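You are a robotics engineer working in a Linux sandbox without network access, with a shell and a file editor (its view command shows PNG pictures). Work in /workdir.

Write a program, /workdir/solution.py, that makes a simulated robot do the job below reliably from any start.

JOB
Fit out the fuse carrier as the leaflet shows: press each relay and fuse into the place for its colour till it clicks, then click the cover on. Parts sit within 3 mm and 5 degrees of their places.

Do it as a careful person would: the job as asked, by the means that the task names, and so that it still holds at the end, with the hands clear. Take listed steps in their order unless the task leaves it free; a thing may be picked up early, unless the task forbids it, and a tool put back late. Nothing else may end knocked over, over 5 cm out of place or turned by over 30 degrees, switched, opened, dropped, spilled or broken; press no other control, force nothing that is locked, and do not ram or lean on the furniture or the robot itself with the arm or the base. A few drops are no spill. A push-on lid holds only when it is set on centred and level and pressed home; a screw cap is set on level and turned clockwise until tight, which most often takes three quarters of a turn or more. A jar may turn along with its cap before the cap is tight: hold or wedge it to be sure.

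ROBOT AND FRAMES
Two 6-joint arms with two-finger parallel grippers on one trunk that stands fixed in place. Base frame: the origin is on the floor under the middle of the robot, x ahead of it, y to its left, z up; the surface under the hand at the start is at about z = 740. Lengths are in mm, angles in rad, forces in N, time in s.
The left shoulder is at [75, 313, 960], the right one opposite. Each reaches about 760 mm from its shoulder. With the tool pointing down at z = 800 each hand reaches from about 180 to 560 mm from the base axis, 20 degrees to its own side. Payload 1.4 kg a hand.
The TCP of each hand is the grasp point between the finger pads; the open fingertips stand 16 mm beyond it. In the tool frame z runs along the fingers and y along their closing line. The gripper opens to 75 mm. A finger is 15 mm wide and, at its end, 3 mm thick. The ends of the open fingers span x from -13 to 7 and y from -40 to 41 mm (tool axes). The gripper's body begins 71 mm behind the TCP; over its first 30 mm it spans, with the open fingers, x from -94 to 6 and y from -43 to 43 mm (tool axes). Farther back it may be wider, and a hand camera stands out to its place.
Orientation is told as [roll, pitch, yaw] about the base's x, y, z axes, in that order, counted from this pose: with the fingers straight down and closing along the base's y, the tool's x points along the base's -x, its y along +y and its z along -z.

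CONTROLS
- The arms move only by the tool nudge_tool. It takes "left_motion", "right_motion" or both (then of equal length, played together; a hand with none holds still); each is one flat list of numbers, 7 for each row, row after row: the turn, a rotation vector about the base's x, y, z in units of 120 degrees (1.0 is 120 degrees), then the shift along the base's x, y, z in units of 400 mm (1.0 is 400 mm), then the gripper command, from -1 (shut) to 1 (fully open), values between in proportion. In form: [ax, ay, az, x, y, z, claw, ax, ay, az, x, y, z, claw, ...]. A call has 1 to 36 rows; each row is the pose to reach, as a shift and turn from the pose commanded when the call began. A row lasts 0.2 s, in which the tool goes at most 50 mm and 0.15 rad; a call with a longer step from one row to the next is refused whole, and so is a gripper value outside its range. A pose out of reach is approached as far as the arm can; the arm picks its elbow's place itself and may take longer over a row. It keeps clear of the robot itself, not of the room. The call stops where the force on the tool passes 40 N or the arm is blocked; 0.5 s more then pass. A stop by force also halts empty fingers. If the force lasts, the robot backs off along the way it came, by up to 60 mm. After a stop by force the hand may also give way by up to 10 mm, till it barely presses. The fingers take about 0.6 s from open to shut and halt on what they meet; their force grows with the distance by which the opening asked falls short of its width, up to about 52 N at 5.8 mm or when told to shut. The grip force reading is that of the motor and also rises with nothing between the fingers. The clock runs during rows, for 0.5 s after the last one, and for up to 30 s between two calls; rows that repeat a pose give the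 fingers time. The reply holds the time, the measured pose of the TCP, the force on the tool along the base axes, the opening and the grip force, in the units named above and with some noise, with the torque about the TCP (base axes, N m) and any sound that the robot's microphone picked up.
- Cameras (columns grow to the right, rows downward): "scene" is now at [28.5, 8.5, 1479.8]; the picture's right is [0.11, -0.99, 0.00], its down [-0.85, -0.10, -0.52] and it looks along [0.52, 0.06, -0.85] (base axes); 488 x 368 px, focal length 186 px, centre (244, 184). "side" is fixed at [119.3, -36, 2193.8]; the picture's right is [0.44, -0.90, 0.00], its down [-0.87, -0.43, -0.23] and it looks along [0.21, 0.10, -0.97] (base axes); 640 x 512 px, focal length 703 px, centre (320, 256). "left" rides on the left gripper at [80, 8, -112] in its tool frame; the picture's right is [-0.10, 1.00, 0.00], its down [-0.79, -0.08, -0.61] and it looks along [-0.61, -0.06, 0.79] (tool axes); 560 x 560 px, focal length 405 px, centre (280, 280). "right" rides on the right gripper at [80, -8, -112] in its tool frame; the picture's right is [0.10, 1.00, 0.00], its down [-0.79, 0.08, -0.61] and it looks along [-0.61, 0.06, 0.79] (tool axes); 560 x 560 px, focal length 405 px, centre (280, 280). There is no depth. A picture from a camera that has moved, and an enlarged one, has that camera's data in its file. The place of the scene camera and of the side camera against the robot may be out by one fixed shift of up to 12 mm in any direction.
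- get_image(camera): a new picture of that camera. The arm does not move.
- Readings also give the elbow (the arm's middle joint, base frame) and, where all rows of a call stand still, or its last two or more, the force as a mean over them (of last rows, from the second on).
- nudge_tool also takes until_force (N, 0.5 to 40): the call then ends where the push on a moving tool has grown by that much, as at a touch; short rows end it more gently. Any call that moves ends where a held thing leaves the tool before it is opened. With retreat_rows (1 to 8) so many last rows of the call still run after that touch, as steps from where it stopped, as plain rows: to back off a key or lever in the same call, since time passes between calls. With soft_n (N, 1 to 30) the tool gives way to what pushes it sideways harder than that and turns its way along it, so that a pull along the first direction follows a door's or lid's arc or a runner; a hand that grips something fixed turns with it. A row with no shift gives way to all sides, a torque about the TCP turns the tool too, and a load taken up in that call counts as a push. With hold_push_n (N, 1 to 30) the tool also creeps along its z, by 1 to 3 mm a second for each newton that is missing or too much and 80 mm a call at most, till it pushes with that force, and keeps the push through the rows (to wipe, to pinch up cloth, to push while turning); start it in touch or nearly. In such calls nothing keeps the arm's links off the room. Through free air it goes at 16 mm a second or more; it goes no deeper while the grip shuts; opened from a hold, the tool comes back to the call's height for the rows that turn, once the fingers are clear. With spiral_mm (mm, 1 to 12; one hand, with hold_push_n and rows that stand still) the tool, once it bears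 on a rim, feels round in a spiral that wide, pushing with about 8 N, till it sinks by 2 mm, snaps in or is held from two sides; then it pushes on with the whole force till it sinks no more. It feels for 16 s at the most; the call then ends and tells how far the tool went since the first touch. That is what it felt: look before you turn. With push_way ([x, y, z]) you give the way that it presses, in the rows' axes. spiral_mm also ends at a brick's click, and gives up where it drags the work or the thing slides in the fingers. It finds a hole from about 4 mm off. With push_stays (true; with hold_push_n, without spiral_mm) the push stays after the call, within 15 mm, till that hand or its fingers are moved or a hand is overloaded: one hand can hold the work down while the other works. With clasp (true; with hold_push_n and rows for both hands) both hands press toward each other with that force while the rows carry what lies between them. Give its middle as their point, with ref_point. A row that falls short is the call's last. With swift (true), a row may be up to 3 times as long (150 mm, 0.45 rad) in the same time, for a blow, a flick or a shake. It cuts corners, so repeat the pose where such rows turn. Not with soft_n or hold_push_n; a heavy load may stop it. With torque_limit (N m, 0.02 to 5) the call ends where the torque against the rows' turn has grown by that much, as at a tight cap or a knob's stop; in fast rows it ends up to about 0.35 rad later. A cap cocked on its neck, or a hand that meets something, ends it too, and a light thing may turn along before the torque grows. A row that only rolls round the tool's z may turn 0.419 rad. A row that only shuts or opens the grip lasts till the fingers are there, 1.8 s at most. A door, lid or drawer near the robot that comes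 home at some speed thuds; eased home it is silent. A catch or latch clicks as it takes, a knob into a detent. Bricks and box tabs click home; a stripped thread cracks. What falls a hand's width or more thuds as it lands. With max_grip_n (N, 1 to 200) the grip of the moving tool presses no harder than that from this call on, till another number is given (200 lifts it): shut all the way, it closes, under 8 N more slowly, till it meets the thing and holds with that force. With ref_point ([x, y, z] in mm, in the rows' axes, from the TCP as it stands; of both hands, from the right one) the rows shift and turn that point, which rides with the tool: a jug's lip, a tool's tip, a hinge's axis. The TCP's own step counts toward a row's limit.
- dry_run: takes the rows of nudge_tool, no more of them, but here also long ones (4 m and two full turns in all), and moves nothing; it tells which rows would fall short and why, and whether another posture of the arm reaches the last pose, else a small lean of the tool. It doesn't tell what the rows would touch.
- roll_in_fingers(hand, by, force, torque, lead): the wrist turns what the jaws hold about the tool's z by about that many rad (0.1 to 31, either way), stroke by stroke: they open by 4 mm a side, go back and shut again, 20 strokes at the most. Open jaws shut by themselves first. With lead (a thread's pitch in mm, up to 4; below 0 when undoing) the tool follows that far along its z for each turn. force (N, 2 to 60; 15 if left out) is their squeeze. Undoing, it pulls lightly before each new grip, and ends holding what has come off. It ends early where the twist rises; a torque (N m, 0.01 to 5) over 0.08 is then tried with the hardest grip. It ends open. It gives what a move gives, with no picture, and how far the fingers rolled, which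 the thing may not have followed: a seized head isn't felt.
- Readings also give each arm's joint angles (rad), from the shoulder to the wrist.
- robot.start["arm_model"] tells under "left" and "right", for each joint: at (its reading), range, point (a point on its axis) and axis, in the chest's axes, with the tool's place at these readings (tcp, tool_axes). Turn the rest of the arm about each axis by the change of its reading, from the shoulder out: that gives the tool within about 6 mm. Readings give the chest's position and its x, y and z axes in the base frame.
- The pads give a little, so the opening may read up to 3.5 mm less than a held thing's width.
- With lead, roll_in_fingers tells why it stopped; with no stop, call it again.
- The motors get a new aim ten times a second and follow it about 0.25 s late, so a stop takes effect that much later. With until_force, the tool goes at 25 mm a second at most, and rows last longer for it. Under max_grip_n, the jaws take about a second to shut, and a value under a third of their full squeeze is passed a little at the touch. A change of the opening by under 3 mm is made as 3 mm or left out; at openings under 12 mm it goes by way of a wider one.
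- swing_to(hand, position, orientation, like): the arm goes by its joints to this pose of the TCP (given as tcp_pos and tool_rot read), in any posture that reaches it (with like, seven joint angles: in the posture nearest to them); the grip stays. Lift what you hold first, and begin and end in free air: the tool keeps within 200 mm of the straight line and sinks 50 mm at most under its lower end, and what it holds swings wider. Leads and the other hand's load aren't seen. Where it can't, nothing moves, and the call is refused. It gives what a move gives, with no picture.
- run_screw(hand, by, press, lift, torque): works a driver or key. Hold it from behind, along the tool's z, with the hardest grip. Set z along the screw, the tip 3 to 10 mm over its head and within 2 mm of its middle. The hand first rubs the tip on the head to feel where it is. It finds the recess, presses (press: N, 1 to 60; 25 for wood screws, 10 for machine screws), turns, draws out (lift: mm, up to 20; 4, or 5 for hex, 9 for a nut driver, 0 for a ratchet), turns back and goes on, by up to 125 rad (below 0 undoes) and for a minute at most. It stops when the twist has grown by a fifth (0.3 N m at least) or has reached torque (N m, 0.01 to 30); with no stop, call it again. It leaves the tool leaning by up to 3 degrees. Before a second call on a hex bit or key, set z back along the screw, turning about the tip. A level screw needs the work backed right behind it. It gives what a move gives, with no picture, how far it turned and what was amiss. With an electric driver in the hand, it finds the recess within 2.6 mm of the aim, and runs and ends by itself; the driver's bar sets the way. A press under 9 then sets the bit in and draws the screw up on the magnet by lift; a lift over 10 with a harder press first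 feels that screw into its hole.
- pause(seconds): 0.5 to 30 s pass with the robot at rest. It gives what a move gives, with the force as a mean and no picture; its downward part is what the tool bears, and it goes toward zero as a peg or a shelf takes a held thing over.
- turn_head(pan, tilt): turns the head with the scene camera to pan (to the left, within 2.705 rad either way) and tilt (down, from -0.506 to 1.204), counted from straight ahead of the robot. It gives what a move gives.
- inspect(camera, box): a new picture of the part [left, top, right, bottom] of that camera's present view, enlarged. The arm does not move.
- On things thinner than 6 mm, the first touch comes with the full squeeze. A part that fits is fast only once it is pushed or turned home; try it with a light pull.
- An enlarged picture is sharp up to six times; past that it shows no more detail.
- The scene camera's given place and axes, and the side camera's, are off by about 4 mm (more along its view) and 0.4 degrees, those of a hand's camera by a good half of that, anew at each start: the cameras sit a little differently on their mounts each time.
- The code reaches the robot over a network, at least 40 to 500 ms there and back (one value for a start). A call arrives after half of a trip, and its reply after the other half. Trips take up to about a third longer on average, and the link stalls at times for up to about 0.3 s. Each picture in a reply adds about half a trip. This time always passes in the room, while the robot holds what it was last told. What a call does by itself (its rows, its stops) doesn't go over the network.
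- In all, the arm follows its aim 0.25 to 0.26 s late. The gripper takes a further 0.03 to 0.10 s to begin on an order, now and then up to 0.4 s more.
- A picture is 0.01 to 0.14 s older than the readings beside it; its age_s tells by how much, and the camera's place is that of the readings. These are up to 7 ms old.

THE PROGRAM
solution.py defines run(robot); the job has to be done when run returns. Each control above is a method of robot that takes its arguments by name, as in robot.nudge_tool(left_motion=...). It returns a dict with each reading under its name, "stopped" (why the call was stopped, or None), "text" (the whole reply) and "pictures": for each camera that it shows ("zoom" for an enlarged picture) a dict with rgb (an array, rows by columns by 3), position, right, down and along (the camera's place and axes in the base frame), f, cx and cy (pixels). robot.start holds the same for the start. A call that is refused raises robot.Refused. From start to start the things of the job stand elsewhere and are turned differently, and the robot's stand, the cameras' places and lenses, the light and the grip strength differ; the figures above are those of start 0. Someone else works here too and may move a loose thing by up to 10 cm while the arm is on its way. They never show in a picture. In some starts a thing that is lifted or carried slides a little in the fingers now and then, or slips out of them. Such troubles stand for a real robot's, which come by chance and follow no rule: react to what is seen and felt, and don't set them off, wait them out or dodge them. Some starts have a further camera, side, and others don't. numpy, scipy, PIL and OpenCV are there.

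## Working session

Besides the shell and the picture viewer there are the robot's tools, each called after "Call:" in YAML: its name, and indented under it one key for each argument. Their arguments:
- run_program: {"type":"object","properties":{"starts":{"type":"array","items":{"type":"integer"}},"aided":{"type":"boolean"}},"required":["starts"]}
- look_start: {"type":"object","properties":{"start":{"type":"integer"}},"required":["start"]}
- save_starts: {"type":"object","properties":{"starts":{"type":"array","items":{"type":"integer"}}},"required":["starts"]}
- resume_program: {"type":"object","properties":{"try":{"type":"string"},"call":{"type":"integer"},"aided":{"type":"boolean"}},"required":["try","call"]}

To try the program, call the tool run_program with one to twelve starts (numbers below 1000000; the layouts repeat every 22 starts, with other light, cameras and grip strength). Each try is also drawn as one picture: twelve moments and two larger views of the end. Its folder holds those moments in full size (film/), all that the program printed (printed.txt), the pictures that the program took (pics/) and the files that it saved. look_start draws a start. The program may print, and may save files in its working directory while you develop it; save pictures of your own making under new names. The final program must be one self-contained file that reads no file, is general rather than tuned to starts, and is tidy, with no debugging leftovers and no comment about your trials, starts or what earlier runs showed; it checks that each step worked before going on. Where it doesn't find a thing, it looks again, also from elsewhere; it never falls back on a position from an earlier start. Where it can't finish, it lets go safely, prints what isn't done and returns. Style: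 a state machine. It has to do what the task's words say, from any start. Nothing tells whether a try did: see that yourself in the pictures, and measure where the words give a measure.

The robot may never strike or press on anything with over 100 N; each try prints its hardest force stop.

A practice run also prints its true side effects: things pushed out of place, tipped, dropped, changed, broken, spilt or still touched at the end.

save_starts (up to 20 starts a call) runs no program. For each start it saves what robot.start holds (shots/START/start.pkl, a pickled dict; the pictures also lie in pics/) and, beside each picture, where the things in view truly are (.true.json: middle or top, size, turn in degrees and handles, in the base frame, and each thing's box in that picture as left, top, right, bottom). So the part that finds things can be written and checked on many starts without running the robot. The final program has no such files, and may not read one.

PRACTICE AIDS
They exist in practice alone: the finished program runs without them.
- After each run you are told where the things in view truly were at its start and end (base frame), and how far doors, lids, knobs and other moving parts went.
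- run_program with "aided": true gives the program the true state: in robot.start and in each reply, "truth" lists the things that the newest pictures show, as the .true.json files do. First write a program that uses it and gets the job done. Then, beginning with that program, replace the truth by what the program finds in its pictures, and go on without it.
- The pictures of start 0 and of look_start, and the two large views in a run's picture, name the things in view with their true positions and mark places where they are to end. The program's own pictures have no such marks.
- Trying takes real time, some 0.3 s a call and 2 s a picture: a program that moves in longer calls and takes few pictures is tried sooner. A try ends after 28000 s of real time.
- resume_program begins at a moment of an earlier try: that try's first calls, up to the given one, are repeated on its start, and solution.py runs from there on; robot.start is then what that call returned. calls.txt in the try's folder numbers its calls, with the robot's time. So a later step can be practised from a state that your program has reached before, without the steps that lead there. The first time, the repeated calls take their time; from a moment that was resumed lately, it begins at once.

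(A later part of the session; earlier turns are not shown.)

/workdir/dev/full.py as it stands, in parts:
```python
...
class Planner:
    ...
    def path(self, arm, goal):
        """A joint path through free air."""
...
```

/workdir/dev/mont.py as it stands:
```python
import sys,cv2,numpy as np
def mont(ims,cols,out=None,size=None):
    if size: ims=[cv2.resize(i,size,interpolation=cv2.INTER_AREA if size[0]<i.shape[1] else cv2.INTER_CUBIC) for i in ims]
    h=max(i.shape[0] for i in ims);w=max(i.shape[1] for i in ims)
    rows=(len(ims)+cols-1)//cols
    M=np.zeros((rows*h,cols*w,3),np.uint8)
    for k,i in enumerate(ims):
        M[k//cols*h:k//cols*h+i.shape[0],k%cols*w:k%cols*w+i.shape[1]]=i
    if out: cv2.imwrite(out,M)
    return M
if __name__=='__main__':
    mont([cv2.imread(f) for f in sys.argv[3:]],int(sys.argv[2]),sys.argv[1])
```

```bash
cd /workdir && cat src/j_scene.py
```

```text
# ---------------------------------------------------------------- the scene

TABLE_HEIGHT = 740.0   # roughly; the carrier gives the exact height
COVER_SEAT = -8.0
CARRIER_SOLIDS = [Solid.around(np.vstack([corners((-124.7, 124.7), (-57.2, 57.2), 0),
                                          corners((-130, 130), (-63, 63), (-9, -CARRIER_HEIGHT))])),
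                  Solid.block(153.5, 70, -CARRIER_HEIGHT, 4 - CARRIER_HEIGHT)]
BOLTS = [Solid.block(6, 6, 4, 10).at(shift(spot)) for spot in corners((-143, 143), (-52, 52), -CARRIER_HEIGHT)]
TRUNK = [Solid.around(corners((-150, 150), (-400, 400), (860, 902))),
         Solid.around(corners((-90, 90), (-90, 90), (900, 1600)))]
NEAR_TRUNK = [solid.grown(22) for solid in TRUNK]
WORK_AREA = corners((150, 900), (-760, 760), TABLE_HEIGHT)
# The patch by which each large thing is found: its colour, the picture's gain, and its least and most area in mm2.
# With more gain, the cover's handle stands apart from its tinted walls.
TELLTALES = [(LEAFLET, "paper", 1, 2e4, 9e5), (RACKS[0], "wood", 1, 3e3, 4e4), (RACKS[1], "wood", 1, 2e3, 4e4),
             (COVER, "dark", 1, 400, 3000), (COVER, "dark", 1.3, 400, 3000)]


@dataclass(eq=False)
class Thing:
    shape: Shape
    colour: str
    frame: np.ndarray
    support: float = 1.0
    setbacks: int = 0

    @property
    def middle(self):
        return place(self.frame, self.shape.middle)

    def solids(self):
        return [LEAFLET_STAND.at(self.frame)] if self.shape is LEAFLET else self.shape.solids(self.frame)

    def top_spots(self):
        """Where a fingertip can bear on it from above, first over its middle."""
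        column = self.middle + np.outer(np.arange(0, 25, 0.25), EZ)
        spots = column[self.solids()[0].distance(column) < 0.01][-1:]
        if self.shape is COVER:
            spots = np.vstack([spots, place(self.frame, corners((-100, 100), 0, COVER.low[2]))])
        return spots


@dataclass(eq=False)
class Socket:
    """A place on the carrier, with the part that the leaflet asks for and its step there."""
    name: str
    shape: Shape
    colour: str
    seat: np.ndarray
    step: int
    filled: bool = False    # a part stands in it
    clicked: bool = False
    home: bool = False      # and that part has been seen to sit right
    doubted: bool = False   # it may have come unlatched since
    looks: int = 0
    landings: int = 0
    presses: int = 0
    shades: np.ndarray = None   # how its part's top looked once it was home
    dead_ends: list = field(default_factory=list)   # the arms and grips with which its part had to be laid down

    def depth(self, frame):
        """How far all of the part's blades, or its whole rim, are in at a pose in the carrier's frame."""
        points = self.shape.corners
        return -place(frame, points[points[:, 2] < points[:, 2].min() + 0.1])[:, 2].max()

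    def holds(self, frame):
        """Whether a pose in the carrier's frame is that of a part that is home."""
        miss = offset_between(self.seat, frame)
        return self.depth(frame) > self.depth(self.seat) - 2 and length(miss[:2]) < 2 and length(miss[3:]) < 4 * DEG


class Scene:
    """Where everything is, as last seen."""

    def __init__(self, carrier):
        self.carrier = carrier
        self.things = []     # all that lies loose
        self.sockets = []
        self.dismissed = []  # patches of colour that turned out to be no part
        self.refuted = []    # things that a close look didn't bear out
        self.overview = None

    @property
    def table(self):
        return self.carrier[2, 3] - CARRIER_HEIGHT

    def all_of(self, shape, colour=None):
        return [thing for thing in self.things if thing.shape is shape and colour in (None, thing.colour)]

    def due(self, socket):
        return all(other.home for other in self.sockets if other.step < socket.step)

    def wants(self, shape, colour):
        return any((s.shape, s.colour, s.filled) == (shape, colour, False) for s in self.sockets)

    def seated(self, colour=None):
        return [s.shape.body.at(self.carrier @ s.seat) for s in self.sockets if s.filled and colour in (None, s.colour)]

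    def carrier_moved(self, carrier):
        """Calibration has found the carrier's true pose; all that was seen beside it goes along."""
        for thing in self.things:
            thing.frame = carrier @ inverse(self.carrier) @ thing.frame
        self.carrier = carrier

    def forget(self, thing):
        self.things.remove(thing)
        self.refuted.append(thing)
        self.dismissed.clear()

    def solids(self, but=None):
        """All that stands on the table, but for one thing or the part in one socket."""
        out = [solid.at(self.carrier) for solid in CARRIER_SOLIDS + BOLTS]
        for socket in self.sockets:
            if socket.filled and socket is not but:
                out += socket.shape.solids(self.carrier @ socket.seat)[:2]
        for thing in self.things:
            if thing is not but:
                out += thing.solids()
        return out

    def obstacles(self, but=None):
        return self.solids(but) + NEAR_TRUNK + [Solid.block(3000, 3000, self.table - 300, self.table)]

    def tops(self):
        """The bodies on whose flat tops a part can come to lie."""
        return ([solid.at(self.carrier) for solid in CARRIER_SOLIDS]
                + [thing.solids()[-1] for thing in self.things if thing.shape in RACKS + [COVER]])

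    def level_under(self, point):
        levels = [top.corners[:, 2].max() for top in self.tops()]
        return max([self.table] + [level for level, top in zip(levels, self.tops())
                                   if top.distance(np.r_[point[:2], level - 1]) < 0])

    def by_carrier(self, points):
        """Whether each point lies on the carrier or close behind it."""
        spots = points[..., None, :] * (1, 1, 0) + corners((0, -50, -100), 0, self.table + 20)
        return self.tops()[0].distance(spots).min(-1) < 0

    def knocked(self):
        """The sockets whose parts, in the head's last view, no longer look as they first did when home."""
        view, loose, changed = self.overview, [solid for thing in self.things for solid in thing.solids()], []
        for socket in self.sockets[:-1]:
            xs, ys = (np.arange(-half - 2, half + 2.1) for half in socket.shape.high[:2])
            top = place(self.carrier @ socket.seat, corners(xs, ys, socket.shape.high[2]))
            if socket.home and not hidden_by(loose, top, view.eye, 4).any():
                shades = np.log(sample(view.rgb, view.pixels(top)) + 25)
                if socket.shades is None:
                    socket.shades, socket.presses = shades, 0
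                elif (shades - socket.shades).std() > 0.15:
                    changed.append(socket)
                trace("  shades", socket.name, (shades - socket.shades).std()) if (shades - socket.shades).std() > 0.11 else None
        return changed

    def at_hand(self, point):
        """Whether a point lies in the work area, and near enough to the carrier to belong to this job."""
        inside = abs(point - WORK_AREA.mean(0)) < np.ptp(WORK_AREA, axis=0) / 2 + 60 * EX
        return inside[:2].all() and abs(place(inverse(self.carrier), point)[0]) < 620

    def bare(self, points, view=None):
        """Whether a view, or else the head's last one, shows bare table under each point."""
        view = view or self.overview
        pixels = view.pixels(points * (1, 1, 0) + EZ * self.table)
        colours = sample(view.rgb, pixels[..., None, :] + corners((-2, 0, 2), (-2, 0, 2), 0)[:, :2]).mean(-2)
        return view.shows(pixels) & (likeness(colours.reshape(1, -1, 3), "table").reshape(points.shape[:-1]) > 0.5)

    def on_table(self, view, spot, blockers):
        """Whether a spot is mostly surrounded by table and by the things known to be on it."""
        ring = spot + place(turn(2, np.arange(16) * np.pi / 8), 48 * EX)
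        ring = ring[view.shows(view.pixels(ring)) & ~hidden_by(blockers, ring, view.eye, 0)]
        return len(ring) > 4 and (self.bare(ring, view) | hidden_by(self.solids(), ring, view.eye, 5)).mean() > 0.55

    def settled(self, shape, frame, view):
        """A seen pose made level if it nearly is, and put onto what bears it; from afar, along the line of sight."""
        middle = place(frame, shape.middle)
        up = frame[:3, :3] @ np.round(frame[2, :3])
        if up[2] > np.cos(4 * DEG) * length(up):
            frame = shift(middle) @ from_twist(np.r_[0, 0, 0, np.cross(up, EZ)]) @ shift(-middle) @ frame
        levels = [self.table, self.level_under(middle) if shape in RESTS else self.table]
        rise = min((level - place(frame, shape.corners)[:, 2].min() for level in levels), key=abs)
        way = view.eye - middle if view.camera == "scene" else EZ
        return shift(way * np.clip(rise, -5, 5) / way[2]) @ frame

    def without_seated(self, view, colour):
        """A view with the seated parts of a colour blanked out, so that they aren't taken for loose ones."""
        bodies = self.seated(colour)
        if colour not in HUES or not bodies:
            return view
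        coloured = (likeness(blur(view.rgb, 1), colour) > 0.3) * view.outline([body.grown(12) for body in bodies])
        labels = cv2.connectedComponents(coloured)[1]
        blank = coloured * np.isin(labels, labels[view.outline(bodies) > 0])
        return replace(view, free=1 - cv2.dilate(blank, np.ones((5, 5))))

    def print_shown(self, view, blockers, but=None):
        """For each point of the carrier's print: whether it shows, and whether nothing known keeps it from showing."""
        points, blockers = place(self.carrier, PRINT_POINTS), self.solids(but)[len(CARRIER_SOLIDS):] + blockers
        due = view.shows(view.pixels(points)) & ~hidden_by(blockers, points, view.eye, 2)
        return find_print(view, self.carrier, 1.5)[0], due

    def print_clues(self, view, blockers, but):
        """The points of the carrier's print, each with how much it speaks for something lying in front of it."""
        shown, due = self.print_shown(view, blockers, but)
        clarity = (shown & due).sum() / (due.sum() + 1)
        return list(zip(place(self.carrier, PRINT_POINTS[due]), np.where(shown[due], -1, clarity ** 2)))

    def vetted(self, view, shape, colour, fit, blockers, but):
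        """A part on the carrier hides the print. That alone tells a black one from the carrier."""
        behind = hidden_by([shape.body.at(fit.frame)], place(self.carrier, PRINT_POINTS), view.eye, -2)
        if shape not in RESTS or not behind.any():
            return fit
        shown, due = self.print_shown(view, blockers, but)
        if (due & behind).sum() < (5 if colour == "black" else 12):
            return fit
        hides = 1 - shown[due & behind].mean()
        if colour == "black":
            fit = replace(fit, score=fit.score + 20 * hides, fill=1.0)
        return replace(fit, score=fit.score - 60 * (hides < 0.5), fill=min(hides, fit.fill))

    def maskers(self, colour, level, but):
        """The bodies that may hide a thing on this level or, if it has no bright colour, be taken for it."""
        return [solid for solid in self.solids(but) if colour not in HUES or solid.corners[:, 2].max() > level + 3]

    def identify(self, view, pixel, shapes, colour, blockers, but=None):
        """Which of these shapes fits best at a pixel, and its fit."""
        fits, clues = {}, self.print_clues(view, blockers, but) if colour == "black" else []
        for shape in shapes:
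            levels, leaning = {self.table}, False
            spot = view.on_level(pixel, self.table + shape.middle[2])
            if shape in RESTS:
                levels = {top.corners[:, 2].max() for top in self.tops()} | levels
                levels = [z for z in levels if self.level_under(view.on_level(pixel, z + 8)) == z] or [self.table]
                spot = view.on_level(pixel, min(levels) + 8)
                leaning = clearance(self.solids(but), spot - 4 * EZ) < shape.radius
            for level in levels:
                patch = Patch(view, spot, 1.3 * shape.radius + 16, colour, self.maskers(colour, level, but) + blockers)
                poses = lying_poses(shape, view, pixel, level, leaning)
                fit = best_of(self.vetted(view, shape, colour, fit, blockers, but)
                              for fit in patch.search(shape, poses, self.looseness(shape), clues=clues))
                if shape not in RESTS:
                    fit = patch.refine(shape, fit.frame, self.looseness(shape), 0.08 * shape.radius)
                fits[fit.score - 0.3 * level] = shape, fit   # things lie behind others more often than on them
        return fits[max(fits)]

    @staticmethod
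    def looseness(shape):
        tilt = 0.06 if shape in RESTS else 0.003
        return spread_of((0.2 * shape.radius, 0.2 * shape.radius, 1.5), (tilt, tilt, 0.3))

    def refit(self, view, thing, blockers):
        """Look for a known thing near where it was."""
        shape = thing.shape
        if shape is COVER and thing.frame[2, 3] > self.table + 3:
            return self.refit_propped(view, thing.frame, blockers)
        others = self.maskers(thing.colour, place(thing.frame, shape.corners)[:, 2].min(), thing)
        patch = Patch(view, thing.middle, 1.3 * shape.radius + 16, thing.colour, others + blockers)
        fit = patch.refine(shape, thing.frame, self.looseness(shape), 3 + 0.02 * shape.radius)
        return self.vetted(view, shape, thing.colour, fit, blockers, thing)

    def refit_propped(self, view, frame, blockers):
        """The fit of a cover that doesn't lie flat, whose roll and distance from the head are thus unsure."""
        middle = place(frame, COVER.middle)
        nearer, roll = grid(np.arange(-24, 25, 4), np.arange(-12, 13, 6) * DEG)
        rivals = (shift(np.outer(nearer, unit(self.overview.eye - middle))) @ frame
                  @ shift(COVER.middle) @ turn(0, roll) @ shift(-COVER.middle))
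        patch = Patch(view, middle, COVER.radius + 40, "dark", blockers)
        fits = patch.weigh(COVER, frame, rivals, spread_of(5, 0.06), 4, 10)
        handles = [patch.judge(HANDLE, fit.frame, 0.8) for fit in fits]   # the handle tells it from the carrier
        return best_of(replace(fit, score=fit.score + handle.score, support=min(fit.support, handle.support))
                       for fit, handle in zip(fits, handles))

    def find_propped(self, view, blockers):
        """Unless the cover is plainly seen, look for its handle on top of the other things, as after a fall."""
        cover = next(iter(self.all_of(COVER)), None)
        least = max(self.refit(view, cover, blockers).support + 0.1, 0.5) if cover else 0.5
        known = blockers + [solid for leaflet in self.all_of(LEAFLET) for solid in leaflet.solids()]
        smooth, pixels = blur(view.rgb, 1), []
        for gain in np.geomspace(1, 2, 10):
            pixels += [pixel for pixel in self.patches(view, gain * smooth, "dark", 400, 3000, known)
                       if all(length(pixel - other) > 15 for other in pixels)]
        for pixel, pull in itertools.product(pixels[:10], (100, 0)):   # first with the handle drawn to the pixel
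            if least > 0.7:
                break
            poses = propped_poses(view, pixel, self.table)
            handle = place(poses, COVER.middle).mean(0)
            patch = Patch(view, handle, COVER.radius + 60, "dark", self.solids(cover) + blockers)
            fit = best_of(patch.search(COVER, poses, spread_of(15, 0.15), clues=[(handle, pull)]))
            fit = self.refit_propped(view, fit.frame, blockers)
            trace("  propped", place(fit.frame, COVER.middle), fit.score, fit.support, fit.fill, fit.shown)
            if fit.support > least and fit.fill > 0.7 and fit.shown > 0.6:
                least, cover = fit.support, Thing(COVER, "dark", fit.frame, fit.support)
                self.things = [thing for thing in self.things if thing.shape not in (COVER, *RESTS)] + [cover]

    def update(self, view, blockers):
        """Follow the known things in a wide view, drop those that have gone, and find the others."""
        for thing in list(self.things):
            if view.shows(view.pixels(thing.middle)):
                fit = self.refit(view, thing, blockers)
                if fit.shown > 0.35 and (fit.support < 0.3 or fit.fill < 0.35):
                    trace("gone", thing.shape.name, thing.colour, thing.middle, fit.support, fit.fill, fit.shown)
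                    self.things.remove(thing)
                    self.dismissed.clear()
                elif fit.shown > 0.7 and length(place(fit.frame, thing.shape.middle) - thing.middle) > 4:
                    thing.frame = self.settled(thing.shape, fit.frame, view)
        self.discover(view, blockers)
        if [socket.shape for socket in self.sockets if not socket.filled] == [COVER]:
            self.find_propped(view, blockers)

    def rediscover(self, view, colour, blockers):
        """Make out anew the loose parts of one colour in a hand's view, and any others that aren't known."""
        self.things = [t for t in self.things if t.colour != colour or not view.shows(view.pixels(t.middle))
                       or hidden_by(blockers + self.solids(t), t.middle, view.eye, 0)]
        self.dismissed.clear()
        self.discover(view, blockers)

    def examine(self, view, thing, blockers):
        """The fit of a known thing in a close view, however it lies there now; None if it has gone."""
        view = self.without_seated(view, thing.colour)
        fit = self.refit(view, thing, blockers)
        shown = fit.shown
        if fit.support < 0.7 or shown < 0.7:
            _, other = self.identify(view, view.pixels(thing.middle), [thing.shape], thing.colour, blockers, thing)
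            fit = other if other.score > fit.score + 3 and (other.fill > 0.5 or other.score > 20) else fit
        trace("  examined", fit.score, fit.support, fit.fill, fit.shown)
        if fit.support > 0.4 and fit.support + fit.fill > 0.75 and fit.shown > 0.2:
            return fit
        if shown < 0.35:
            raise Setback("the thing is hidden from here")
        return None

    def discover(self, view, blockers):
        """Find the things in a view that aren't known yet."""
        smooth = blur(view.rgb, 1)
        for shape, colour, gain, least, most in TELLTALES:
            if not self.all_of(shape):
                for pixel in self.unexplained(view, gain * smooth, colour, least, most, blockers)[:8]:
                    if self.adopt(view, pixel, [shape], colour, blockers):
                        break
        for colour in BRIGHT_COLOURS:
            rest = self.without_seated(view, colour)
            shapes = [shape for shape in RESTS if self.wants(shape, colour)] or list(RESTS)
            for pixel in self.unexplained(rest, smooth, colour, 60, 3500, blockers):
                self.adopt(rest, pixel, shapes, colour, blockers)
        for pixel in self.unexplained(view, smooth, "dark", 150, 3500, blockers) + self.print_gap(view, blockers):
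            self.adopt(view, pixel, [RELAY], "black", blockers)

    def print_gap(self, view, blockers):
        """The pixel, if there is one, where something unknown hides the carrier's print from the head's camera."""
        spots = corners(np.arange(-120, 121, 4), np.arange(-56, 65, 4), 0)
        shown, due = self.print_shown(view, blockers)
        missing = (cdist(spots, PRINT_POINTS) < 16) @ (due * np.where(shown, -0.5, 1))
        if view.camera != "scene" or missing.max() < 4:
            return []
        return [view.pixels(place(self.carrier, spots[missing.argmax()]))]

    def unexplained(self, view, smooth, colour, least, most, blockers):
        """The patches of a colour that no known thing accounts for."""
        if colour in BRIGHT_COLOURS:
            known = self.seated(colour) + [t.solids()[0] for t in self.things
                                           if t.colour == colour or t.shape is LEAFLET]
        else:
            known = self.solids()
        return self.patches(view, smooth, colour, least, most, [solid.grown(2) for solid in known] + blockers)

    def patches(self, view, smooth, colour, least, most, known):
        """Pixels in the work area with a patch of a colour, outside the outlines of the known bodies."""
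        mask = (likeness(smooth, colour) > 0.5) & (view.outline(known) == 0)
        mask &= view.free is None or view.free > 0
        side = max(2, round({"paper": 6, "dark": 5}.get(colour, 2) * view.scale(self.carrier[:3, 3])))
        mask = cv2.morphologyEx(mask.astype(np.uint8), cv2.MORPH_OPEN, np.ones((min(side, 15),) * 2))
        if colour == "paper":
            mask = cv2.morphologyEx(mask, cv2.MORPH_CLOSE, np.ones((min(3 * side, 45),) * 2))
        level = self.table + (LEAFLET.middle[2] if colour == "paper" else 10)
        return [pixel for pixel in blobs(view, mask, least, most, EZ * level)
                if self.at_hand(view.on_level(pixel, level))]

    def adopt(self, view, pixel, shapes, colour, blockers):
        """Take what lies at a pixel into the scene if it has one of these shapes."""
        ray = view.on_level(pixel, self.table)
        if any(kind == (shapes, colour) and length(ray - spot) < 5 for kind, spot in self.dismissed):
            return False
        if shapes[0] in RESTS and not self.on_table(view, view.on_level(pixel, self.table + 8), blockers):
            return False
        shape, fit = self.identify(view, pixel, shapes, colour, blockers)
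        thing = Thing(shape, colour, self.settled(shape, fit.frame, view), fit.support)
        ruled_out = [t.solids()[0] for t in self.refuted
                     if view.camera == "scene" and (t.shape, t.colour) == (shape, colour)]
        mistaken = next((t for t in self.things if t.colour == colour and t.shape in RESTS and view.camera != "scene"
                         and length(t.middle - thing.middle) < 30), None)
        good = (fit.support > 0.48 and fit.fill > (0.2 if fit.score > 150 else 0.5) and fit.shown > 0.2
                and fit.score > 30 * fit.shown and clearance(self.solids(mistaken) + ruled_out, thing.middle) > -2.5
                and not hidden_by(blockers, thing.middle, view.eye, 0))
        trace("  found" if good else "  no", shape.name, colour, thing.middle, fit.score, fit.support, fit.fill, fit.shown)
        if good:
            self.things = [t for t in self.things if t is not mistaken] + [thing]
        else:
            self.dismissed.append(((shapes, colour), ray))
        return good
```

```bash
cd /workdir/runs/059_start164 && python - <<'E'
import sys,cv2
sys.path.insert(0,'/workdir/dev')
from mont import mont
ims=[cv2.imread(f'pics/{n}_zoom.png') for n in (931,932,933,934)]
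print([i.shape for i in ims])
mont(ims,4,'/tmp/a.png')
E
cat pics/934_zoom.json; cat printed.txt
```

```text
[(368, 488, 3), (368, 488, 3), (368, 488, 3), (368, 488, 3)]
{"position": [30.9, 0.1, 1481.7], "right": [0.0008, -1.0, 0.0], "down": [-0.841, -0.0007, -0.541], "along": [0.541, 0.0005, -0.841], "f": 1320.2, "cx": 301.2, "cy": 343.7, "age_s": 0.026}Not done: K3, cover.
Setbacks on the way: K3: stopped in row 9 (right hand): the held thing left the tool; the commanded pose is now the measured one; K3: the part isn't in its place; K3: no black relay is to be seen.
```

View /tmp/a.png

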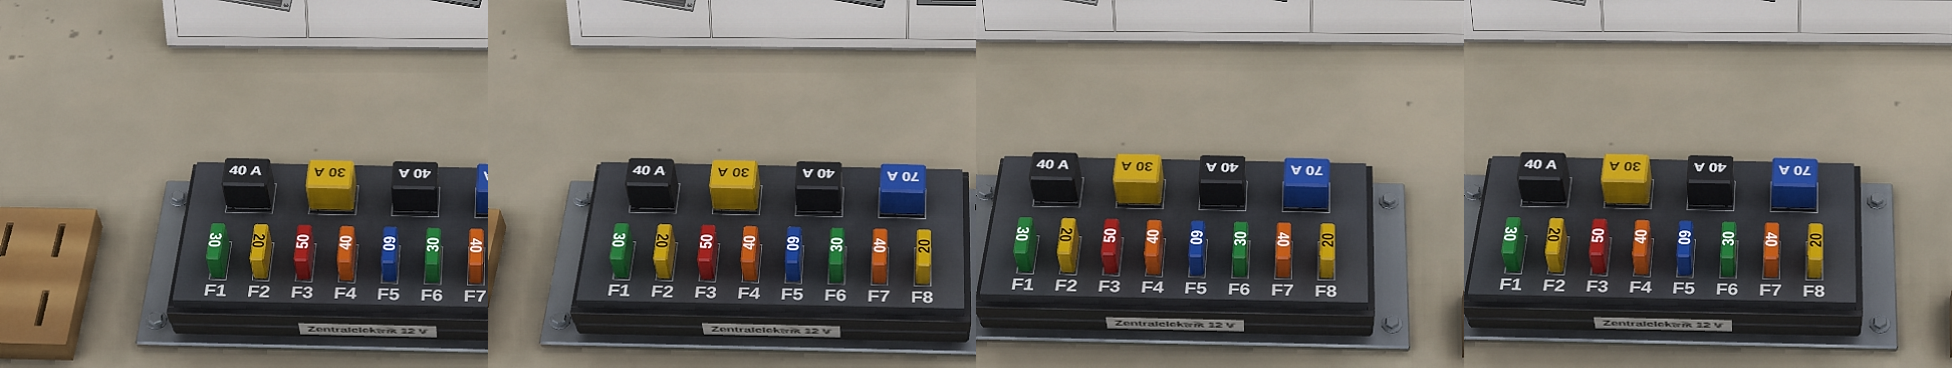

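```bash
cd /workdir && cat src/d_carrier.py && cat dev/off.py | head -80
```

```text
# ------------------------------------------------------------- the carrier
# Its frame lies in the middle of its top, x from F1 to F8 and y toward the relays.

CARRIER_HEIGHT = 40.0
CARRIER_HALF = np.array([125.0, 58.5])
RELAY_PITCH, FUSE_PITCH = 56.0, 28.0
RELAY_PLACES = vectors(RELAY_PITCH * (np.arange(4) - 1.5), 26.5)
FUSE_PLACES = vectors(FUSE_PITCH * (np.arange(8) - 3.5), -26.5)


def printed_strokes():
    """The straight white strokes on the carrier: x0, y0, x1, y1 and width."""
    def outline(x, y):
        return [(-x, -y, x, -y, 0.8), (-x, y, x, y, 0.8), (-x, -y, -x, y, 0.8), (x, -y, x, y, 0.8)]

    letter_k = [(-6.15, 16.6, -6.15, 25.2, 1.8)]
    letter_f = [(-5.74, -28.5, -5.74, -20.0, 1.8), (-4.7, -20.2, -0.3, -20.2, 1.4), (-4.7, -24.2, -0.5, -24.2, 1.4)]
    marks = [(RELAY_PLACES, outline(15.8, 12.8) + letter_k), (FUSE_PLACES, outline(5.33, 15.35) + letter_f)]
    return np.vstack([np.array(strokes) + (x, y, x, y, 0) for places, strokes in marks for x, y, _ in places])


def print_samples():
    """Points along the strokes, with each stroke's direction and width."""
    rows = []
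    for x0, y0, x1, y1, width in printed_strokes():
        start, run = vectors(x0, y0), vectors(x1 - x0, y1 - y0)
        count = max(1, int(length(run) / 2.5))
        rows += [np.r_[start + run * (i + 0.5) / count, unit(run), width] for i in range(count)]
    rows = np.array(rows)
    return rows[:, :3], rows[:, 3:6], rows[:, 6]


def print_template():
    """The carrier's top at one pixel to the mm."""
    image = np.zeros((112 * 4, 244 * 4), np.float32)
    for x0, y0, x1, y1, width in np.round((printed_strokes() + (122, 56, 122, 56, 0)) * 4).astype(int):
        cv2.line(image, (x0, y0), (x1, y1), 1, width)
    return blur(cv2.resize(image, (244, 112), interpolation=cv2.INTER_AREA), 1.3)


PRINT_POINTS, PRINT_DIRECTIONS, PRINT_WIDTHS = print_samples()
PRINT_SIDEWAYS = np.cross(PRINT_DIRECTIONS, EZ)
PRINT_TEMPLATE = print_template()


def match_carrier(view, frame, reach):
    """Slide the print over the picture, up to `reach` mm from a guess; gives a better guess."""
    half = np.array([122, 56]) + reach
    x, y = np.meshgrid(*(np.arange(-h, h, 0.5) + 0.25 for h in half))
    pixels = view.pixels(place(frame, vectors(x, y)))
    white = np.log(sample(view.rgb.min(-1).astype(np.float32), pixels) + 20)
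    ridges = np.minimum(white - cv2.morphologyEx(white, cv2.MORPH_OPEN, np.ones((9, 9))), 0.45)
    seen = view.shows(pixels)
    layers = np.dstack([ridges * seen, seen]).astype(np.float32)
    layers = blur(cv2.resize(layers, tuple(2 * half), interpolation=cv2.INTER_AREA), 1)
    template = PRINT_TEMPLATE - PRINT_TEMPLATE.mean()
    steps = np.arange(-(reach // 10), reach // 10 + 1)
    best = (-np.inf, None, None)
    for yaw, scale in itertools.product(2 * DEG * steps, 1 + 0.015 * steps[steps % 2 == 0]):
        linear = turn(2, yaw)[:2, :2] * scale
        warp = np.column_stack([linear, half - 0.5 - linear @ (half - 0.5)])
        ridges, shown = cv2.split(cv2.warpAffine(
            layers, warp, tuple(2 * half), flags=cv2.INTER_LINEAR | cv2.WARP_INVERSE_MAP))
        agreement, energy, expected = (
            cv2.matchTemplate(a, b, cv2.TM_CCORR)
            for a, b in ((ridges, template), (ridges ** 2, np.ones_like(template)), (shown, template ** 2)))
        _, top, _, corner = cv2.minMaxLoc(agreement / np.sqrt((energy + 5) * (expected + 20)))
        if top > best[0]:
            best = (top, linear, linear @ (np.array(corner) - reach))
    points = PRINT_POINTS[::5]
    found = view.pixels(place(frame, vectors(*(points[:, :2] @ best[1].T + best[2]).T)))

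    def errors(twist):
        return np.r_[(view.pixels(place(frame @ from_twist(twist), points)) - found).ravel(), twist[3:5] * 150]

    return frame @ from_twist(least_squares(errors, np.zeros(6)).x)


def find_print(view, frame, reach):
    """Which of the print's points show within `reach` mm to either side of where they should be, and how far off."""
    steps = np.arange(-reach - 2, reach + 2.01, 0.1)
    pixels = view.pixels(place(frame, PRINT_POINTS[:, None] + steps[:, None] * PRINT_SIDEWAYS[:, None]))
    profile = cv2.GaussianBlur(sample(view.rgb.min(-1).astype(np.float32), pixels), (21, 1), 3.5)
    flanks = np.where(PRINT_WIDTHS[:, None] > 1, np.maximum(profile[:, 2:-38], profile[:, 38:-2]),
                      np.maximum(profile[:, 8:-32], profile[:, 32:-8]))
    ridge = profile[:, 20:-20] - flanks
    peak, rows = ridge.argmax(1), np.arange(len(ridge))
    height = ridge[rows, peak]
    good = view.shows(pixels).all(1) & (height > 8) & (peak > 0) & (peak < ridge.shape[1] - 1)
    window = np.arange(-15, 16)
    crest = profile[rows[:, None], peak[:, None] + 20 + window] - (profile[rows, peak + 20] - 0.6 * height)[:, None]
    crest = np.maximum(crest, 1e-6)
    return good, steps[peak + 20] + 0.1 * (crest @ window) / crest.sum(1)


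def match_print(view, frame, reach, hidden):
    good, offsets = find_print(view, frame, reach)
    good &= ~hidden
    found, normals = across(view, place(frame, PRINT_POINTS + offsets[:, None] * PRINT_SIDEWAYS),
                            PRINT_DIRECTIONS @ frame[:3, :3].T)
    return Matches(view, PRINT_POINTS[good], found[good], normals[good], np.ones(good.sum()))


def fit_carrier(view, frame, spread, blockers=(), rough=False):
    """The carrier's exact pose from its print, or None where the print doesn't bear it out."""
    def support(candidate):
        return (np.abs(match_print(view, candidate, 1, hidden).misses(candidate)) < 0.3).sum()

    expected = frame
    hidden = hidden_by(blockers, place(frame, PRINT_POINTS), view.eye)
    for reach in (4, 4, 3, 2, 1.5, 1):
        matches = match_print(view, frame, reach, hidden)
        if len(matches.points) < 25:
            return None
        frame = fit_pose(frame, [matches], 0.35 * reach, expected, spread)
    visible = (view.shows(view.pixels(place(frame, PRINT_POINTS))) & ~hidden).sum()
    trace("  carrier", view.camera, support(frame), visible, offset_between(expected, frame) / [1, 1, 1, DEG, DEG, DEG])
    if support(frame) < max(25, (0.4 if rough else 0.35) * visible):
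        return None
    if rough:   # the print repeats, so a fit from a rough guess may be a whole relay's place out
        rivals = [frame @ shift(EX * way * RELAY_PITCH) for way in (-1, 1)]
        rival = max((fit_pose(r, [match_print(view, r, 1.5, hidden)], 0.5, r, spread) for r in rivals), key=support)
        frame = rival if support(rival) > 1.1 * support(frame) else frame
    return frame


def carrier_guesses(view, table):
    """Poses of the places that are dark and full of fine white print, best first."""
    x, y = np.meshgrid(np.arange(200, 900, 2.0), np.arange(-640, 640, 2.0))
    pixels = view.pixels(vectors(x, y, table + CARRIER_HEIGHT))
    grey = np.log(sample(view.rgb.max(-1).astype(np.float32), pixels) + 20)
    ground = cv2.morphologyEx(grey, cv2.MORPH_OPEN, np.ones((5, 5)))
    seen = view.shows(pixels)
    dark = np.clip((np.median(grey[seen]) - ground) / 0.25 - 1, 0, 1) * seen
    printed = (dark * np.minimum(blur((grey - ground) * dark, 5), 0.06))[::2, ::2]
    x, y = x[::2, ::2], y[::2, ::2]
    offsets = vectors(*np.meshgrid(np.arange(-140, 141, 4.0), np.arange(-140, 141, 4.0)))
    yaws = np.arange(-180, 0, 3) * DEG
    tops = [(abs(place(turn(2, -yaw), offsets)[..., :2]) < CARRIER_HALF).all(-1) for yaw in yaws]
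    scores = np.array([cv2.filter2D(printed, -1, top / top.sum(), borderType=cv2.BORDER_CONSTANT) for top in tops])
    for _ in range(4):
        k, row, column = np.unravel_index(scores.argmax(), scores.shape)
        yield shift((x[row, column], y[row, column], table + CARRIER_HEIGHT)) @ turn(2, yaws[k])
        scores[:, np.hypot(x - x[row, column], y - y[row, column]) < 60] = -np.inf
import sys,pickle,glob,time; sys.path.insert(0,'/workdir/dev')
import full
from full import *
from mont import mont
np.set_printoptions(precision=2,suppress=True,linewidth=200)
def verbose(on=True): full.trace=(lambda *a: print(*a) if a[0]!='view' else None) if on else (lambda *a:None)
def lv(run,n):
    d=pickle.load(open(f'/workdir/runs/{run}/views/{n:04d}.pkl','rb'))
    v=View(d['camera'],cv2.imdecode(d['rgb'],1)[...,::-1].copy(),d['focal'],d['centre'],d['frame'],None if d['free'] is None else cv2.imdecode(d['free'],0))
    for k in d:
        if k not in ('rgb','free'): setattr(v,k,d[k])
    v.rgb=v.rgb.astype(np.float32)*d.get('gain',1)
    return v
def nv(run): return len(glob.glob(f'/workdir/runs/{run}/views/*.pkl'))
def bgr(v,g=.7): return (255*np.clip(v.rgb[...,::-1]/255.,0,1)**g).astype(np.uint8)
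def dots(im,uv,c=(0,0,255),r=1):
    for u in np.reshape(uv,(-1,2)):
        if abs(u).max()<5000: cv2.circle(im,tuple(int(round(x*16)) for x in u),int(r*16),c,-1,cv2.LINE_AA,4)
    return im
def label(im,t): cv2.putText(im,str(t),(4,18),0,.6,(255,0,255),2); return im
D6=np.array([1,1,1,DEG,DEG,DEG])
def wire(v,shape,frame,radius=None,size=240,text=''):
    radius=radius or shape.radius*1.4; c=place(frame,shape.middle); k=size/2/(radius*v.scale(c)); o=v.pixels(c)*k-size/2
    im=cv2.warpAffine(bgr(v),np.column_stack([np.eye(2)*k,-o]),(size,size),flags=cv2.INTER_CUBIC)
    return label(dots(im,v.pixels(place(frame,shape.points[shape.edges_seen(v,frame)>0]))*k-o,(255,0,255),.6),text)
exec(open('/workdir/dev/snap.py').read())
def lj(run,call):
    f=sorted(glob.glob(f'/workdir/runs/{run}/states/{call:04d}_*.pkl' if isinstance(call,int) else f'/workdir/runs/{run}/states/{call}.pkl'))[0]
    return load_job(f,None,vars(full))
def moves(run):
    f=open(f'/workdir/runs/{run}/moves.pkl','rb'); out=[]
    while True:
        try: out.append(pickle.load(f))
        except EOFError: return out
```

```bash
cd /workdir && cat src/c_vision.py src/f_sight.py
```

```text
# ---------------------------------------------------------------- pictures

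@dataclass
class View:
    """A picture with its camera's data. The frame is the camera's calibrated pose."""
    camera: str
    rgb: np.ndarray
    focal: float
    centre: np.ndarray
    frame: np.ndarray
    free: np.ndarray = None   # 1 where the robot doesn't block the picture

    @property
    def eye(self):
        return self.frame[:3, 3]

    @property
    def size(self):
        return np.array(self.rgb.shape[1::-1])

    def pixels(self, points):
        local = (points - self.eye) @ self.frame[:3, :3]
        return local[..., :2] / np.maximum(local[..., 2:], 1) * self.focal + self.centre

    def rays(self, pixels):
        flat = (np.asarray(pixels) - self.centre) / self.focal
        return unit(vectors(flat[..., 0], flat[..., 1], 1) @ self.frame[:3, :3].T)

    def on_level(self, pixels, height):
        rays = self.rays(pixels)
        return self.eye + rays * (height - self.eye[2]) / np.minimum(rays[..., 2:], -1e-3)

    def scale(self, point):
        """Pixels to the mm at a point."""
        return self.focal / max((point - self.eye) @ self.frame[:3, 2], 1)

    def around(self, point, radius, scale):
        """The part of the picture within a radius of a point, at no more than this many pixels to the mm."""
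        factor = min(scale / self.scale(point), 2.0)
        side = 2 * int(radius * self.scale(point) * factor) + 1
        corner = self.pixels(point) * factor - side // 2
        warp = np.column_stack([np.eye(2) * factor, -corner])
        free = np.ones(self.rgb.shape[:2], np.uint8) if self.free is None else self.free
        rgb = cv2.warpAffine(blur(self.rgb, max(0.5 / factor, 0.5)), warp, (side, side),
                             borderMode=cv2.BORDER_REPLICATE)
        return View(self.camera, rgb, self.focal * factor, self.centre * factor - corner, self.frame,
                    cv2.warpAffine(free, warp, (side, side), flags=cv2.INTER_NEAREST))

    def outline(self, solids):
        """A mask of where the bodies lie in the picture."""
        mask = np.zeros(self.rgb.shape[:2], np.uint8)
        for solid in solids:
            points = solid.corners[(solid.corners - self.eye) @ self.frame[:3, 2] > 5]
            if len(points) > 2:
                hull = cv2.convexHull(np.round(np.clip(self.pixels(points), -2e4, 2e4) * 16).astype(np.int32))
                cv2.fillConvexPoly(mask, hull, 1, cv2.LINE_8, 4)
        return mask

    def shows(self, pixels):
        inside = ((pixels > 1) & (pixels < self.size - 2)).all(-1)
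        return inside if self.free is None else inside & (sample(self.free, pixels) > 0)


def sample(image, pixels):
    """An image's values between its pixels."""
    count = int(np.prod(pixels.shape[:-1]))
    spots = np.zeros((count // 512 + 1, 512, 2), np.float32)
    spots.reshape(-1, 2)[:count] = np.clip(pixels.reshape(-1, 2), -9, 9000)
    values = cv2.remap(image, spots, None, cv2.INTER_LINEAR, borderMode=cv2.BORDER_REPLICATE)
    return values.reshape((-1,) + image.shape[2:])[:count].reshape(pixels.shape[:-1] + image.shape[2:])


def blur(image, sigma):
    return cv2.GaussianBlur(image.astype(np.float32), (0, 0), sigma)


def across(view, points, directions):
    """Pixels of points on lines, and the unit normals of those lines in the picture."""
    pixels = view.pixels(points)
    along = unit(view.pixels(points + directions) - pixels)
    return pixels, along[..., ::-1] * (1, -1)


@dataclass
class Matches:
    """Model points, each with the line in a picture on which it was found."""
    view: View
    points: np.ndarray
    pixels: np.ndarray
    normals: np.ndarray
    weights: np.ndarray
    worth: np.ndarray = None   # the weights that perfect edges would have

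    def misses(self, frames):
        gaps = ((self.view.pixels(place(frames, self.points)) - self.pixels) * self.normals).sum(-1)
        return gaps / self.view.scale(frames.reshape(-1, 4, 4)[0, :3, 3])


PROBE = np.array([0.05, 0.05, 0.05, 1e-3, 1e-3, 1e-3])


def fit_pose(frame, matches, tolerance, expected, spread):
    """Robustly fit a pose to matches, held near an expected pose by a 6 x 6 spread."""
    hold = np.linalg.inv(spread)
    weights = np.concatenate([m.weights for m in matches])
    for _ in range(3):
        frames = moved(frame, np.vstack([np.zeros(6), np.diag(PROBE)]))
        misses = np.hstack([m.misses(frames) for m in matches]) / tolerance
        trust = np.sqrt(weights) / (1 + misses[0] ** 2)
        errors = np.hstack([misses * trust, offset_between(expected, frames) @ hold.T])
        slopes = (errors[1:] - errors[0]).T
        frame = moved(frame, -np.linalg.lstsq(slopes, errors[0], rcond=None)[0] * PROBE)
    return frame


def spread_of(shifts, turns, axes=np.eye(4)):
    """How far a pose may be off along and about the axes of a frame."""
    out = np.zeros((6, 6))
    out[:3, :3], out[3:, 3:] = axes[:3, :3] * shifts, axes[:3, :3] * turns
    return out


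def find_fingertips(pictures, view, mount, width):
    """The point midway between the open fingertips, in the hand camera's frame."""
    light = np.percentile([p.mean(-1) for p in pictures], 80, axis=0).astype(np.float32)
    model = View(view.camera, view.rgb, view.focal, view.centre, mount)
    tips = FINGER_CORNER + np.outer((-1, 1), EY) * (width / 2 + 1.5)
    rays = []
    for pixel in model.pixels(tips):
        columns, rows = np.meshgrid(np.arange(-32, 32, 0.25), np.arange(-30, 40, 0.25))
        spots = pixel + np.stack([columns, rows], -1)
        patch = sample(light, spots)
        labels = cv2.connectedComponents((patch < np.percentile(patch, [5, 70]).mean()).astype(np.uint8))[1]
        finger = labels == np.bincount(labels[-1], minlength=2)[1:].argmax() + 1
        top = np.argmax(finger.sum(1) >= 12)
        end = slice(top + 8, top + 24)
        rays.append(model.rays([spots[end][finger[end]][:, 0].mean(), spots[top, 0, 1]]))
    ranges = np.linalg.lstsq(np.column_stack([-rays[0], rays[1]]), tips[1] - tips[0], rcond=None)[0]
    middle = model.eye + ranges @ rays / 2
    skew = length(ranges[1] * rays[1] - ranges[0] * rays[0] - (tips[1] - tips[0]))
    if not (skew < 1.5 and length(middle - FINGER_CORNER) < 18):
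        return None
    return place(inverse(mount), middle)
# ------------------------------------------------------- recognising things
# Pictures are balanced so that the table has TABLE_COLOUR.

TABLE_COLOUR = np.array([180.0, 169.0, 144.0])
HUES = {"red": (2, 11, 0.3), "orange": (21, 8, 0.3), "yellow": (49, 9, 0.4), "green": (131, 35, 0.25),
        "blue": (222, 35, 0.33), "wood": (33, 5.5, 0.32)}   # hue and its tolerance in degrees, least saturation
BRIGHT_COLOURS = ("red", "orange", "yellow", "green", "blue")


def balanced(rgb, balance):
    """A picture with its colour cast taken out. Where red is burnt out, it is made up from green and blue."""
    red, green, blue = cv2.split(np.float32(rgb * balance))
    burnt = np.clip((blur(rgb[..., 0], 0.7) - 244) / 8, 0, 1)
    likely = np.maximum(1.38 * green - 0.38 * blue, 245 - 0.65 * blue)   # for the table or yellow, and for orange
    return np.dstack([red + burnt * np.maximum(likely - red, 0), green, blue])


def likeness(rgb, colour):
    """How much each pixel looks like a colour, from 0 to 1."""
    def above(value, limit, softness):
        return np.clip(0.5 + (value - limit) / softness, 0, 1)

    hue, saturation, value = cv2.split(cv2.cvtColor(np.float32(rgb / TABLE_COLOUR[0]), cv2.COLOR_RGB2HSV))
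    warmth = (rgb[..., 0] - rgb[..., 2]) / (rgb.max(-1) + 1)
    if colour == "black":
        glossy = 0.75 * above(0.07, warmth, 0.06) * above(0.9, value, 0.1)
        return np.maximum(above(0.47, value, 0.15), glossy) * above(0.38, saturation, 0.1)
    if colour == "dark":
        return above(0.55, value, 0.15) * above(0.38, saturation, 0.1)
    if colour == "paper":
        return above(0.14, warmth, 0.05) * above(value, 0.55, 0.1) * above(0.2, saturation, 0.1)
    if colour == "table":
        return above(warmth, 0.14, 0.05) * above(0.32, saturation, 0.06) * above(value, 0.45, 0.1)
    middle, tolerance, least = HUES[colour]
    return (above(tolerance, abs((hue - middle + 180) % 360 - 180), 3) * above(saturation, least, 0.1)
            * above(value, 0.16, 0.08))


def blobs(view, mask, least, most, point):
    """The middles of a mask's patches whose areas, in mm2 near a point's level, lie in a range."""
    _, _, boxes, middles = cv2.connectedComponentsWithStats(mask.astype(np.uint8))
    areas = [area / view.scale(view.on_level(middle, point[2])) ** 2 if area > 5 else 0
             for area, middle in zip(boxes[1:, 4], middles[1:])]
    return [middles[1 + i] for i in np.argsort(areas)[::-1] if least < areas[i] < most]


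@dataclass
class Fit:
    """A pose found in a picture."""
    frame: np.ndarray
    score: float     # for ranking rival poses in the same picture
    support: float   # the share of the edges that were found
    fill: float      # the share of the body that has its colour
    shown: float     # the share of the edges that aren't hidden


def best_of(fits):
    return max(fits, key=lambda fit: fit.score)


class Patch:
    """The part of a picture round one thing, made ready for matching a shape."""

    def __init__(self, view, point, radius, colour, blockers, pixels=170):
        self.source = view, point, radius, colour
        self.view = view = view.around(point, radius, pixels / radius)
        self.scale = view.scale(point)
        self.grain = 1 / min(self.scale, self.source[0].scale(point))   # the finest detail, in mm
        self.blockers = [solid for solid in blockers if view.outline([solid]).any()]
        known = view.outline(self.blockers) > 0
        self.own = likeness(blur(view.rgb, 0.7), colour)
        foreign = 1 - likeness(blur(view.rgb, 0.7), "table")
        self.layers = np.log(view.rgb + 25) / 0.08
        self.judged = (view.free > 0) & ~known
        if colour in HUES:
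            self.judged |= (view.free > 0) & (self.own > 0.5)
            self.layers = np.dstack([self.layers, 3 * self.own])
            foreign = np.clip(foreign - self.own, 0, 1)
        if colour == "dark":   # round the cover's handle, the table may show through
            foreign = np.maximum(foreign, 0.5)
        self.votes = np.dstack([2 * self.own - 1, foreign - 0.5]) * self.judged[..., None]

    def match(self, shape, frame, reach):
        """Look for each of a shape's edges up to `reach` mm to either side of where it should be."""
        view, worth = self.view, shape.edges_seen(self.view, frame)
        seen = np.flatnonzero(worth)
        points = place(frame, shape.points[seen])
        seen = seen[view.shows(view.pixels(points)) & ~hidden_by(self.blockers, points, view.eye, 0)]
        pixels, normals = across(view, place(frame, shape.points[seen]), shape.directions[seen] @ frame[:3, :3].T)
        span = max(reach, 1.5 * self.grain) * self.scale
        count = int(np.clip(span / 0.5, 3, 16))
        offsets = np.arange(-count - 1, count + 2) * span / count
        spots = pixels[:, None] + offsets[:, None] * normals[:, None]
        stride = normals[:, None] * max(span / count, 0.9 * self.grain * self.scale)
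        contrast = length(sample(self.layers, spots + stride) - sample(self.layers, spots - stride))
        before, here, after = contrast[:, :-2], contrast[:, 1:-1], contrast[:, 2:]
        strength = here ** 2 / (here ** 2 + 1) * ((here >= before) & (here > after))
        peak = (strength * here ** 0.2 * np.exp(-0.7 * (offsets[1:-1] / span) ** 2)).argmax(1)
        before, here, after, strength = (a[np.arange(len(peak)), peak] for a in (before, here, after, strength))
        between = np.clip((after - before) / np.maximum(4 * here - 2 * before - 2 * after, 1e-6), -0.5, 0.5)
        found = pixels + normals * (offsets[peak + 1] + between * span / count)[:, None]
        return Matches(view, shape.points[seen], found, normals, worth[seen] * strength, worth[seen])

    def regions(self, shape, frame):
        """Masks of a shape's body and of the rest of it."""
        body = self.view.outline([shape.body.at(frame)])
        return np.dstack([body, self.view.outline(shape.solids(frame)[1:]) & ~body])

    def judge(self, shape, frame, slack=0.3):
        slack = max(slack, 0.6 * self.grain, 0.006 * shape.radius)
        matches = self.match(shape, frame, 2.5 * slack)
        found = (matches.weights * np.exp(-0.5 * (matches.misses(frame) / slack) ** 2)).sum()
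        worth, regions = matches.worth.sum(), self.regions(shape, frame)
        score = (found - 0.4 * worth) + (regions * self.votes).sum() / (2 * shape.spacing * self.scale) ** 2
        body, doubt = (regions[..., 0] > 0) & self.judged, 0.03 * regions[..., 0].sum() + 1
        return Fit(frame, score, found / (worth + 1), (self.own[body].sum() + 0.45 * doubt) / (body.sum() + doubt),
                   worth / shape.edges_seen(self.view, frame).sum())

    def refine(self, shape, frame, spread, reach, expected=None):
        """Draw a pose onto the edges, looking less and less far for them."""
        expected = frame if expected is None else expected
        for step in np.geomspace(reach, max(0.45, 1.5 * self.grain), 6):
            frame = fit_pose(frame, [self.match(shape, frame, step)], 0.35 * step, expected, spread)
        return self.judge(shape, frame)

    def weigh(self, shape, expected, rivals, spread, reach, most):
        """The fits from an expected pose and from the most promising of its rivals."""
        rivals = sorted(rivals, key=lambda frame: -self.judge(shape, frame, reach / 2).score)[:most]
        return [self.refine(shape, frame, spread, reach) for frame in [expected] + rivals]

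    def slide(self, shape, frames, level):
        """Slide each pose over the picture, on its level or at its distance; gives the best places, best first."""
        view = self.view
        slopes = [cv2.Sobel(self.layers, -1, dx, 1 - dx) / 4 for dx in (1, 0)]
        edges = ((slopes[0] + 1j * slopes[1]) ** 2).sum(-1)
        edges *= view.free / (abs(edges) + 6)
        image = np.dstack([self.votes / (2 * shape.spacing * self.scale) ** 2,
                           edges.real, edges.imag]).astype(np.float32)
        found, reach = [], int((40 + 0.3 * length(shape.high - shape.low)) * self.scale)
        for frame in frames:
            worth = shape.edges_seen(view, frame)
            seen = worth > 0
            pixels, normals = across(view, place(frame, shape.points[seen]), shape.directions[seen] @ frame[:3, :3].T)
            columns, rows = np.clip(np.round(pixels).astype(int), 0, view.size - 1).T
            drawn = np.zeros_like(edges)
            np.add.at(drawn, (rows, columns), worth[seen] * (normals @ (1, 1j)) ** 2)
            template = np.dstack([self.regions(shape, frame), drawn.real, drawn.imag]).astype(np.float32)
            scores = cv2.matchTemplate(image, template[rows.min():rows.max() + 1, columns.min():columns.max() + 1],
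                                       cv2.TM_CCORR)
            start = int(columns.min()), int(rows.min())
            _, top, _, corner = cv2.minMaxLoc(scores, cv2.circle(np.zeros(scores.shape, np.uint8), start, reach, 1, -1))
            middle = place(frame, shape.middle)
            pixel = view.pixels(middle) + corner - start
            moved_to = (view.on_level(pixel, middle[2]) if level
                        else view.eye + view.rays(pixel) * length(middle - view.eye))
            found.append((top - 0.35 * worth.sum(), shift(moved_to - middle) @ frame))
        return [frame for _, frame in sorted(found, key=lambda pair: -pair[0])]

    def search(self, shape, frames, spread, level=True, clues=()):
        """The best fits that can be reached from these poses; `clues` are points, each with a score for hiding it."""
        coarse = Patch(*self.source, self.blockers, pixels=40)
        for point, score in clues:
            if coarse.view.shows(pixel := coarse.view.pixels(point)):
                coarse.votes[round(pixel[1]), round(pixel[0]), 0] += score * (2 * shape.spacing * coarse.scale) ** 2
        return [self.refine(shape, frame, spread, 2.5 * coarse.grain)
                for frame in coarse.slide(shape, frames, level)[:8]]


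def lying_poses(shape, view, pixel, level, leaning=False):
    """All the ways in which a thing may lie on a level with its body at a pixel."""
    rests = list(RESTS.get(shape, [np.eye(4)]))
    if leaning:
        rests += [rests[0] @ turn(2, angle * DEG) for angle in (-45, -18, 18, 45)]
        rests += [turn(axis, angle * DEG) for axis in (0, 1) for angle in (22, 47, 71, 109, 133, 158)]
    frames = []
    for rest in rests:
        yaws = np.arange(0, 180 if abs(rest[2, 2]) > 0.99 else 360, 12 if shape in RESTS else 5) * DEG
        if shape is LEAFLET:
            yaws = heading(view.rays(pixel)) + np.arange(-135, -44, 5) * DEG
        for frame in shape.resting(turn(2, yaws) @ rest, level):
            middle = place(frame, shape.middle)
            frames.append(shift(view.on_level(pixel, middle[2]) - middle) @ frame)
    return frames


def propped_poses(view, pixel, level):
    """The ways in which the cover may lie on the low things that stand on a level, with its handle at a pixel."""
    yaw, pitch, roll, height = grid(np.arange(0, 180, 6), (-12, 0, 12), np.arange(-33, 34, 11), (65, 83, 101))
    return (shift(view.on_level(pixel, level + height[:, None])) @ turn(2, yaw * DEG) @ turn(1, pitch * DEG)
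            @ turn(0, roll * DEG) @ shift(-COVER.middle))


def read_plan(view, leaflet):
    """The colours that the leaflet's picture from above gives to K1..K4 and F1..F8."""
    expected = leaflet @ PLAN_ON_LEAFLET
    patch = Patch(view, expected[:3, 3], 100, "dark", [])
    fit = best_of(patch.refine(PLAN, expected @ shift(start), spread_of((10, 10, 8), 0.02, expected), 5)
                  for start in corners((-7, 0, 7), (-7, 0, 7), 0))
    maps = np.dstack([likeness(blur(patch.view.rgb, 0.7), colour) for colour in BRIGHT_COLOURS])
    colours = []
    for spot in np.vstack([RELAY_PLACES, FUSE_PLACES]):
        area = (spot + corners(np.arange(-8, 9), np.arange(-9, 10, 3), 0)) * PLAN_SCALE
        shares = sample(maps, patch.view.pixels(place(fit.frame, area))).mean(0)
        colours.append(BRIGHT_COLOURS[shares.argmax()] if shares.max() > 0.12 else "black")
    trace("leaflet", fit.support, fit.fill, colours)
    return colours if fit.support > 0.5 and "black" not in colours[len(RELAY_PLACES):] else None
```

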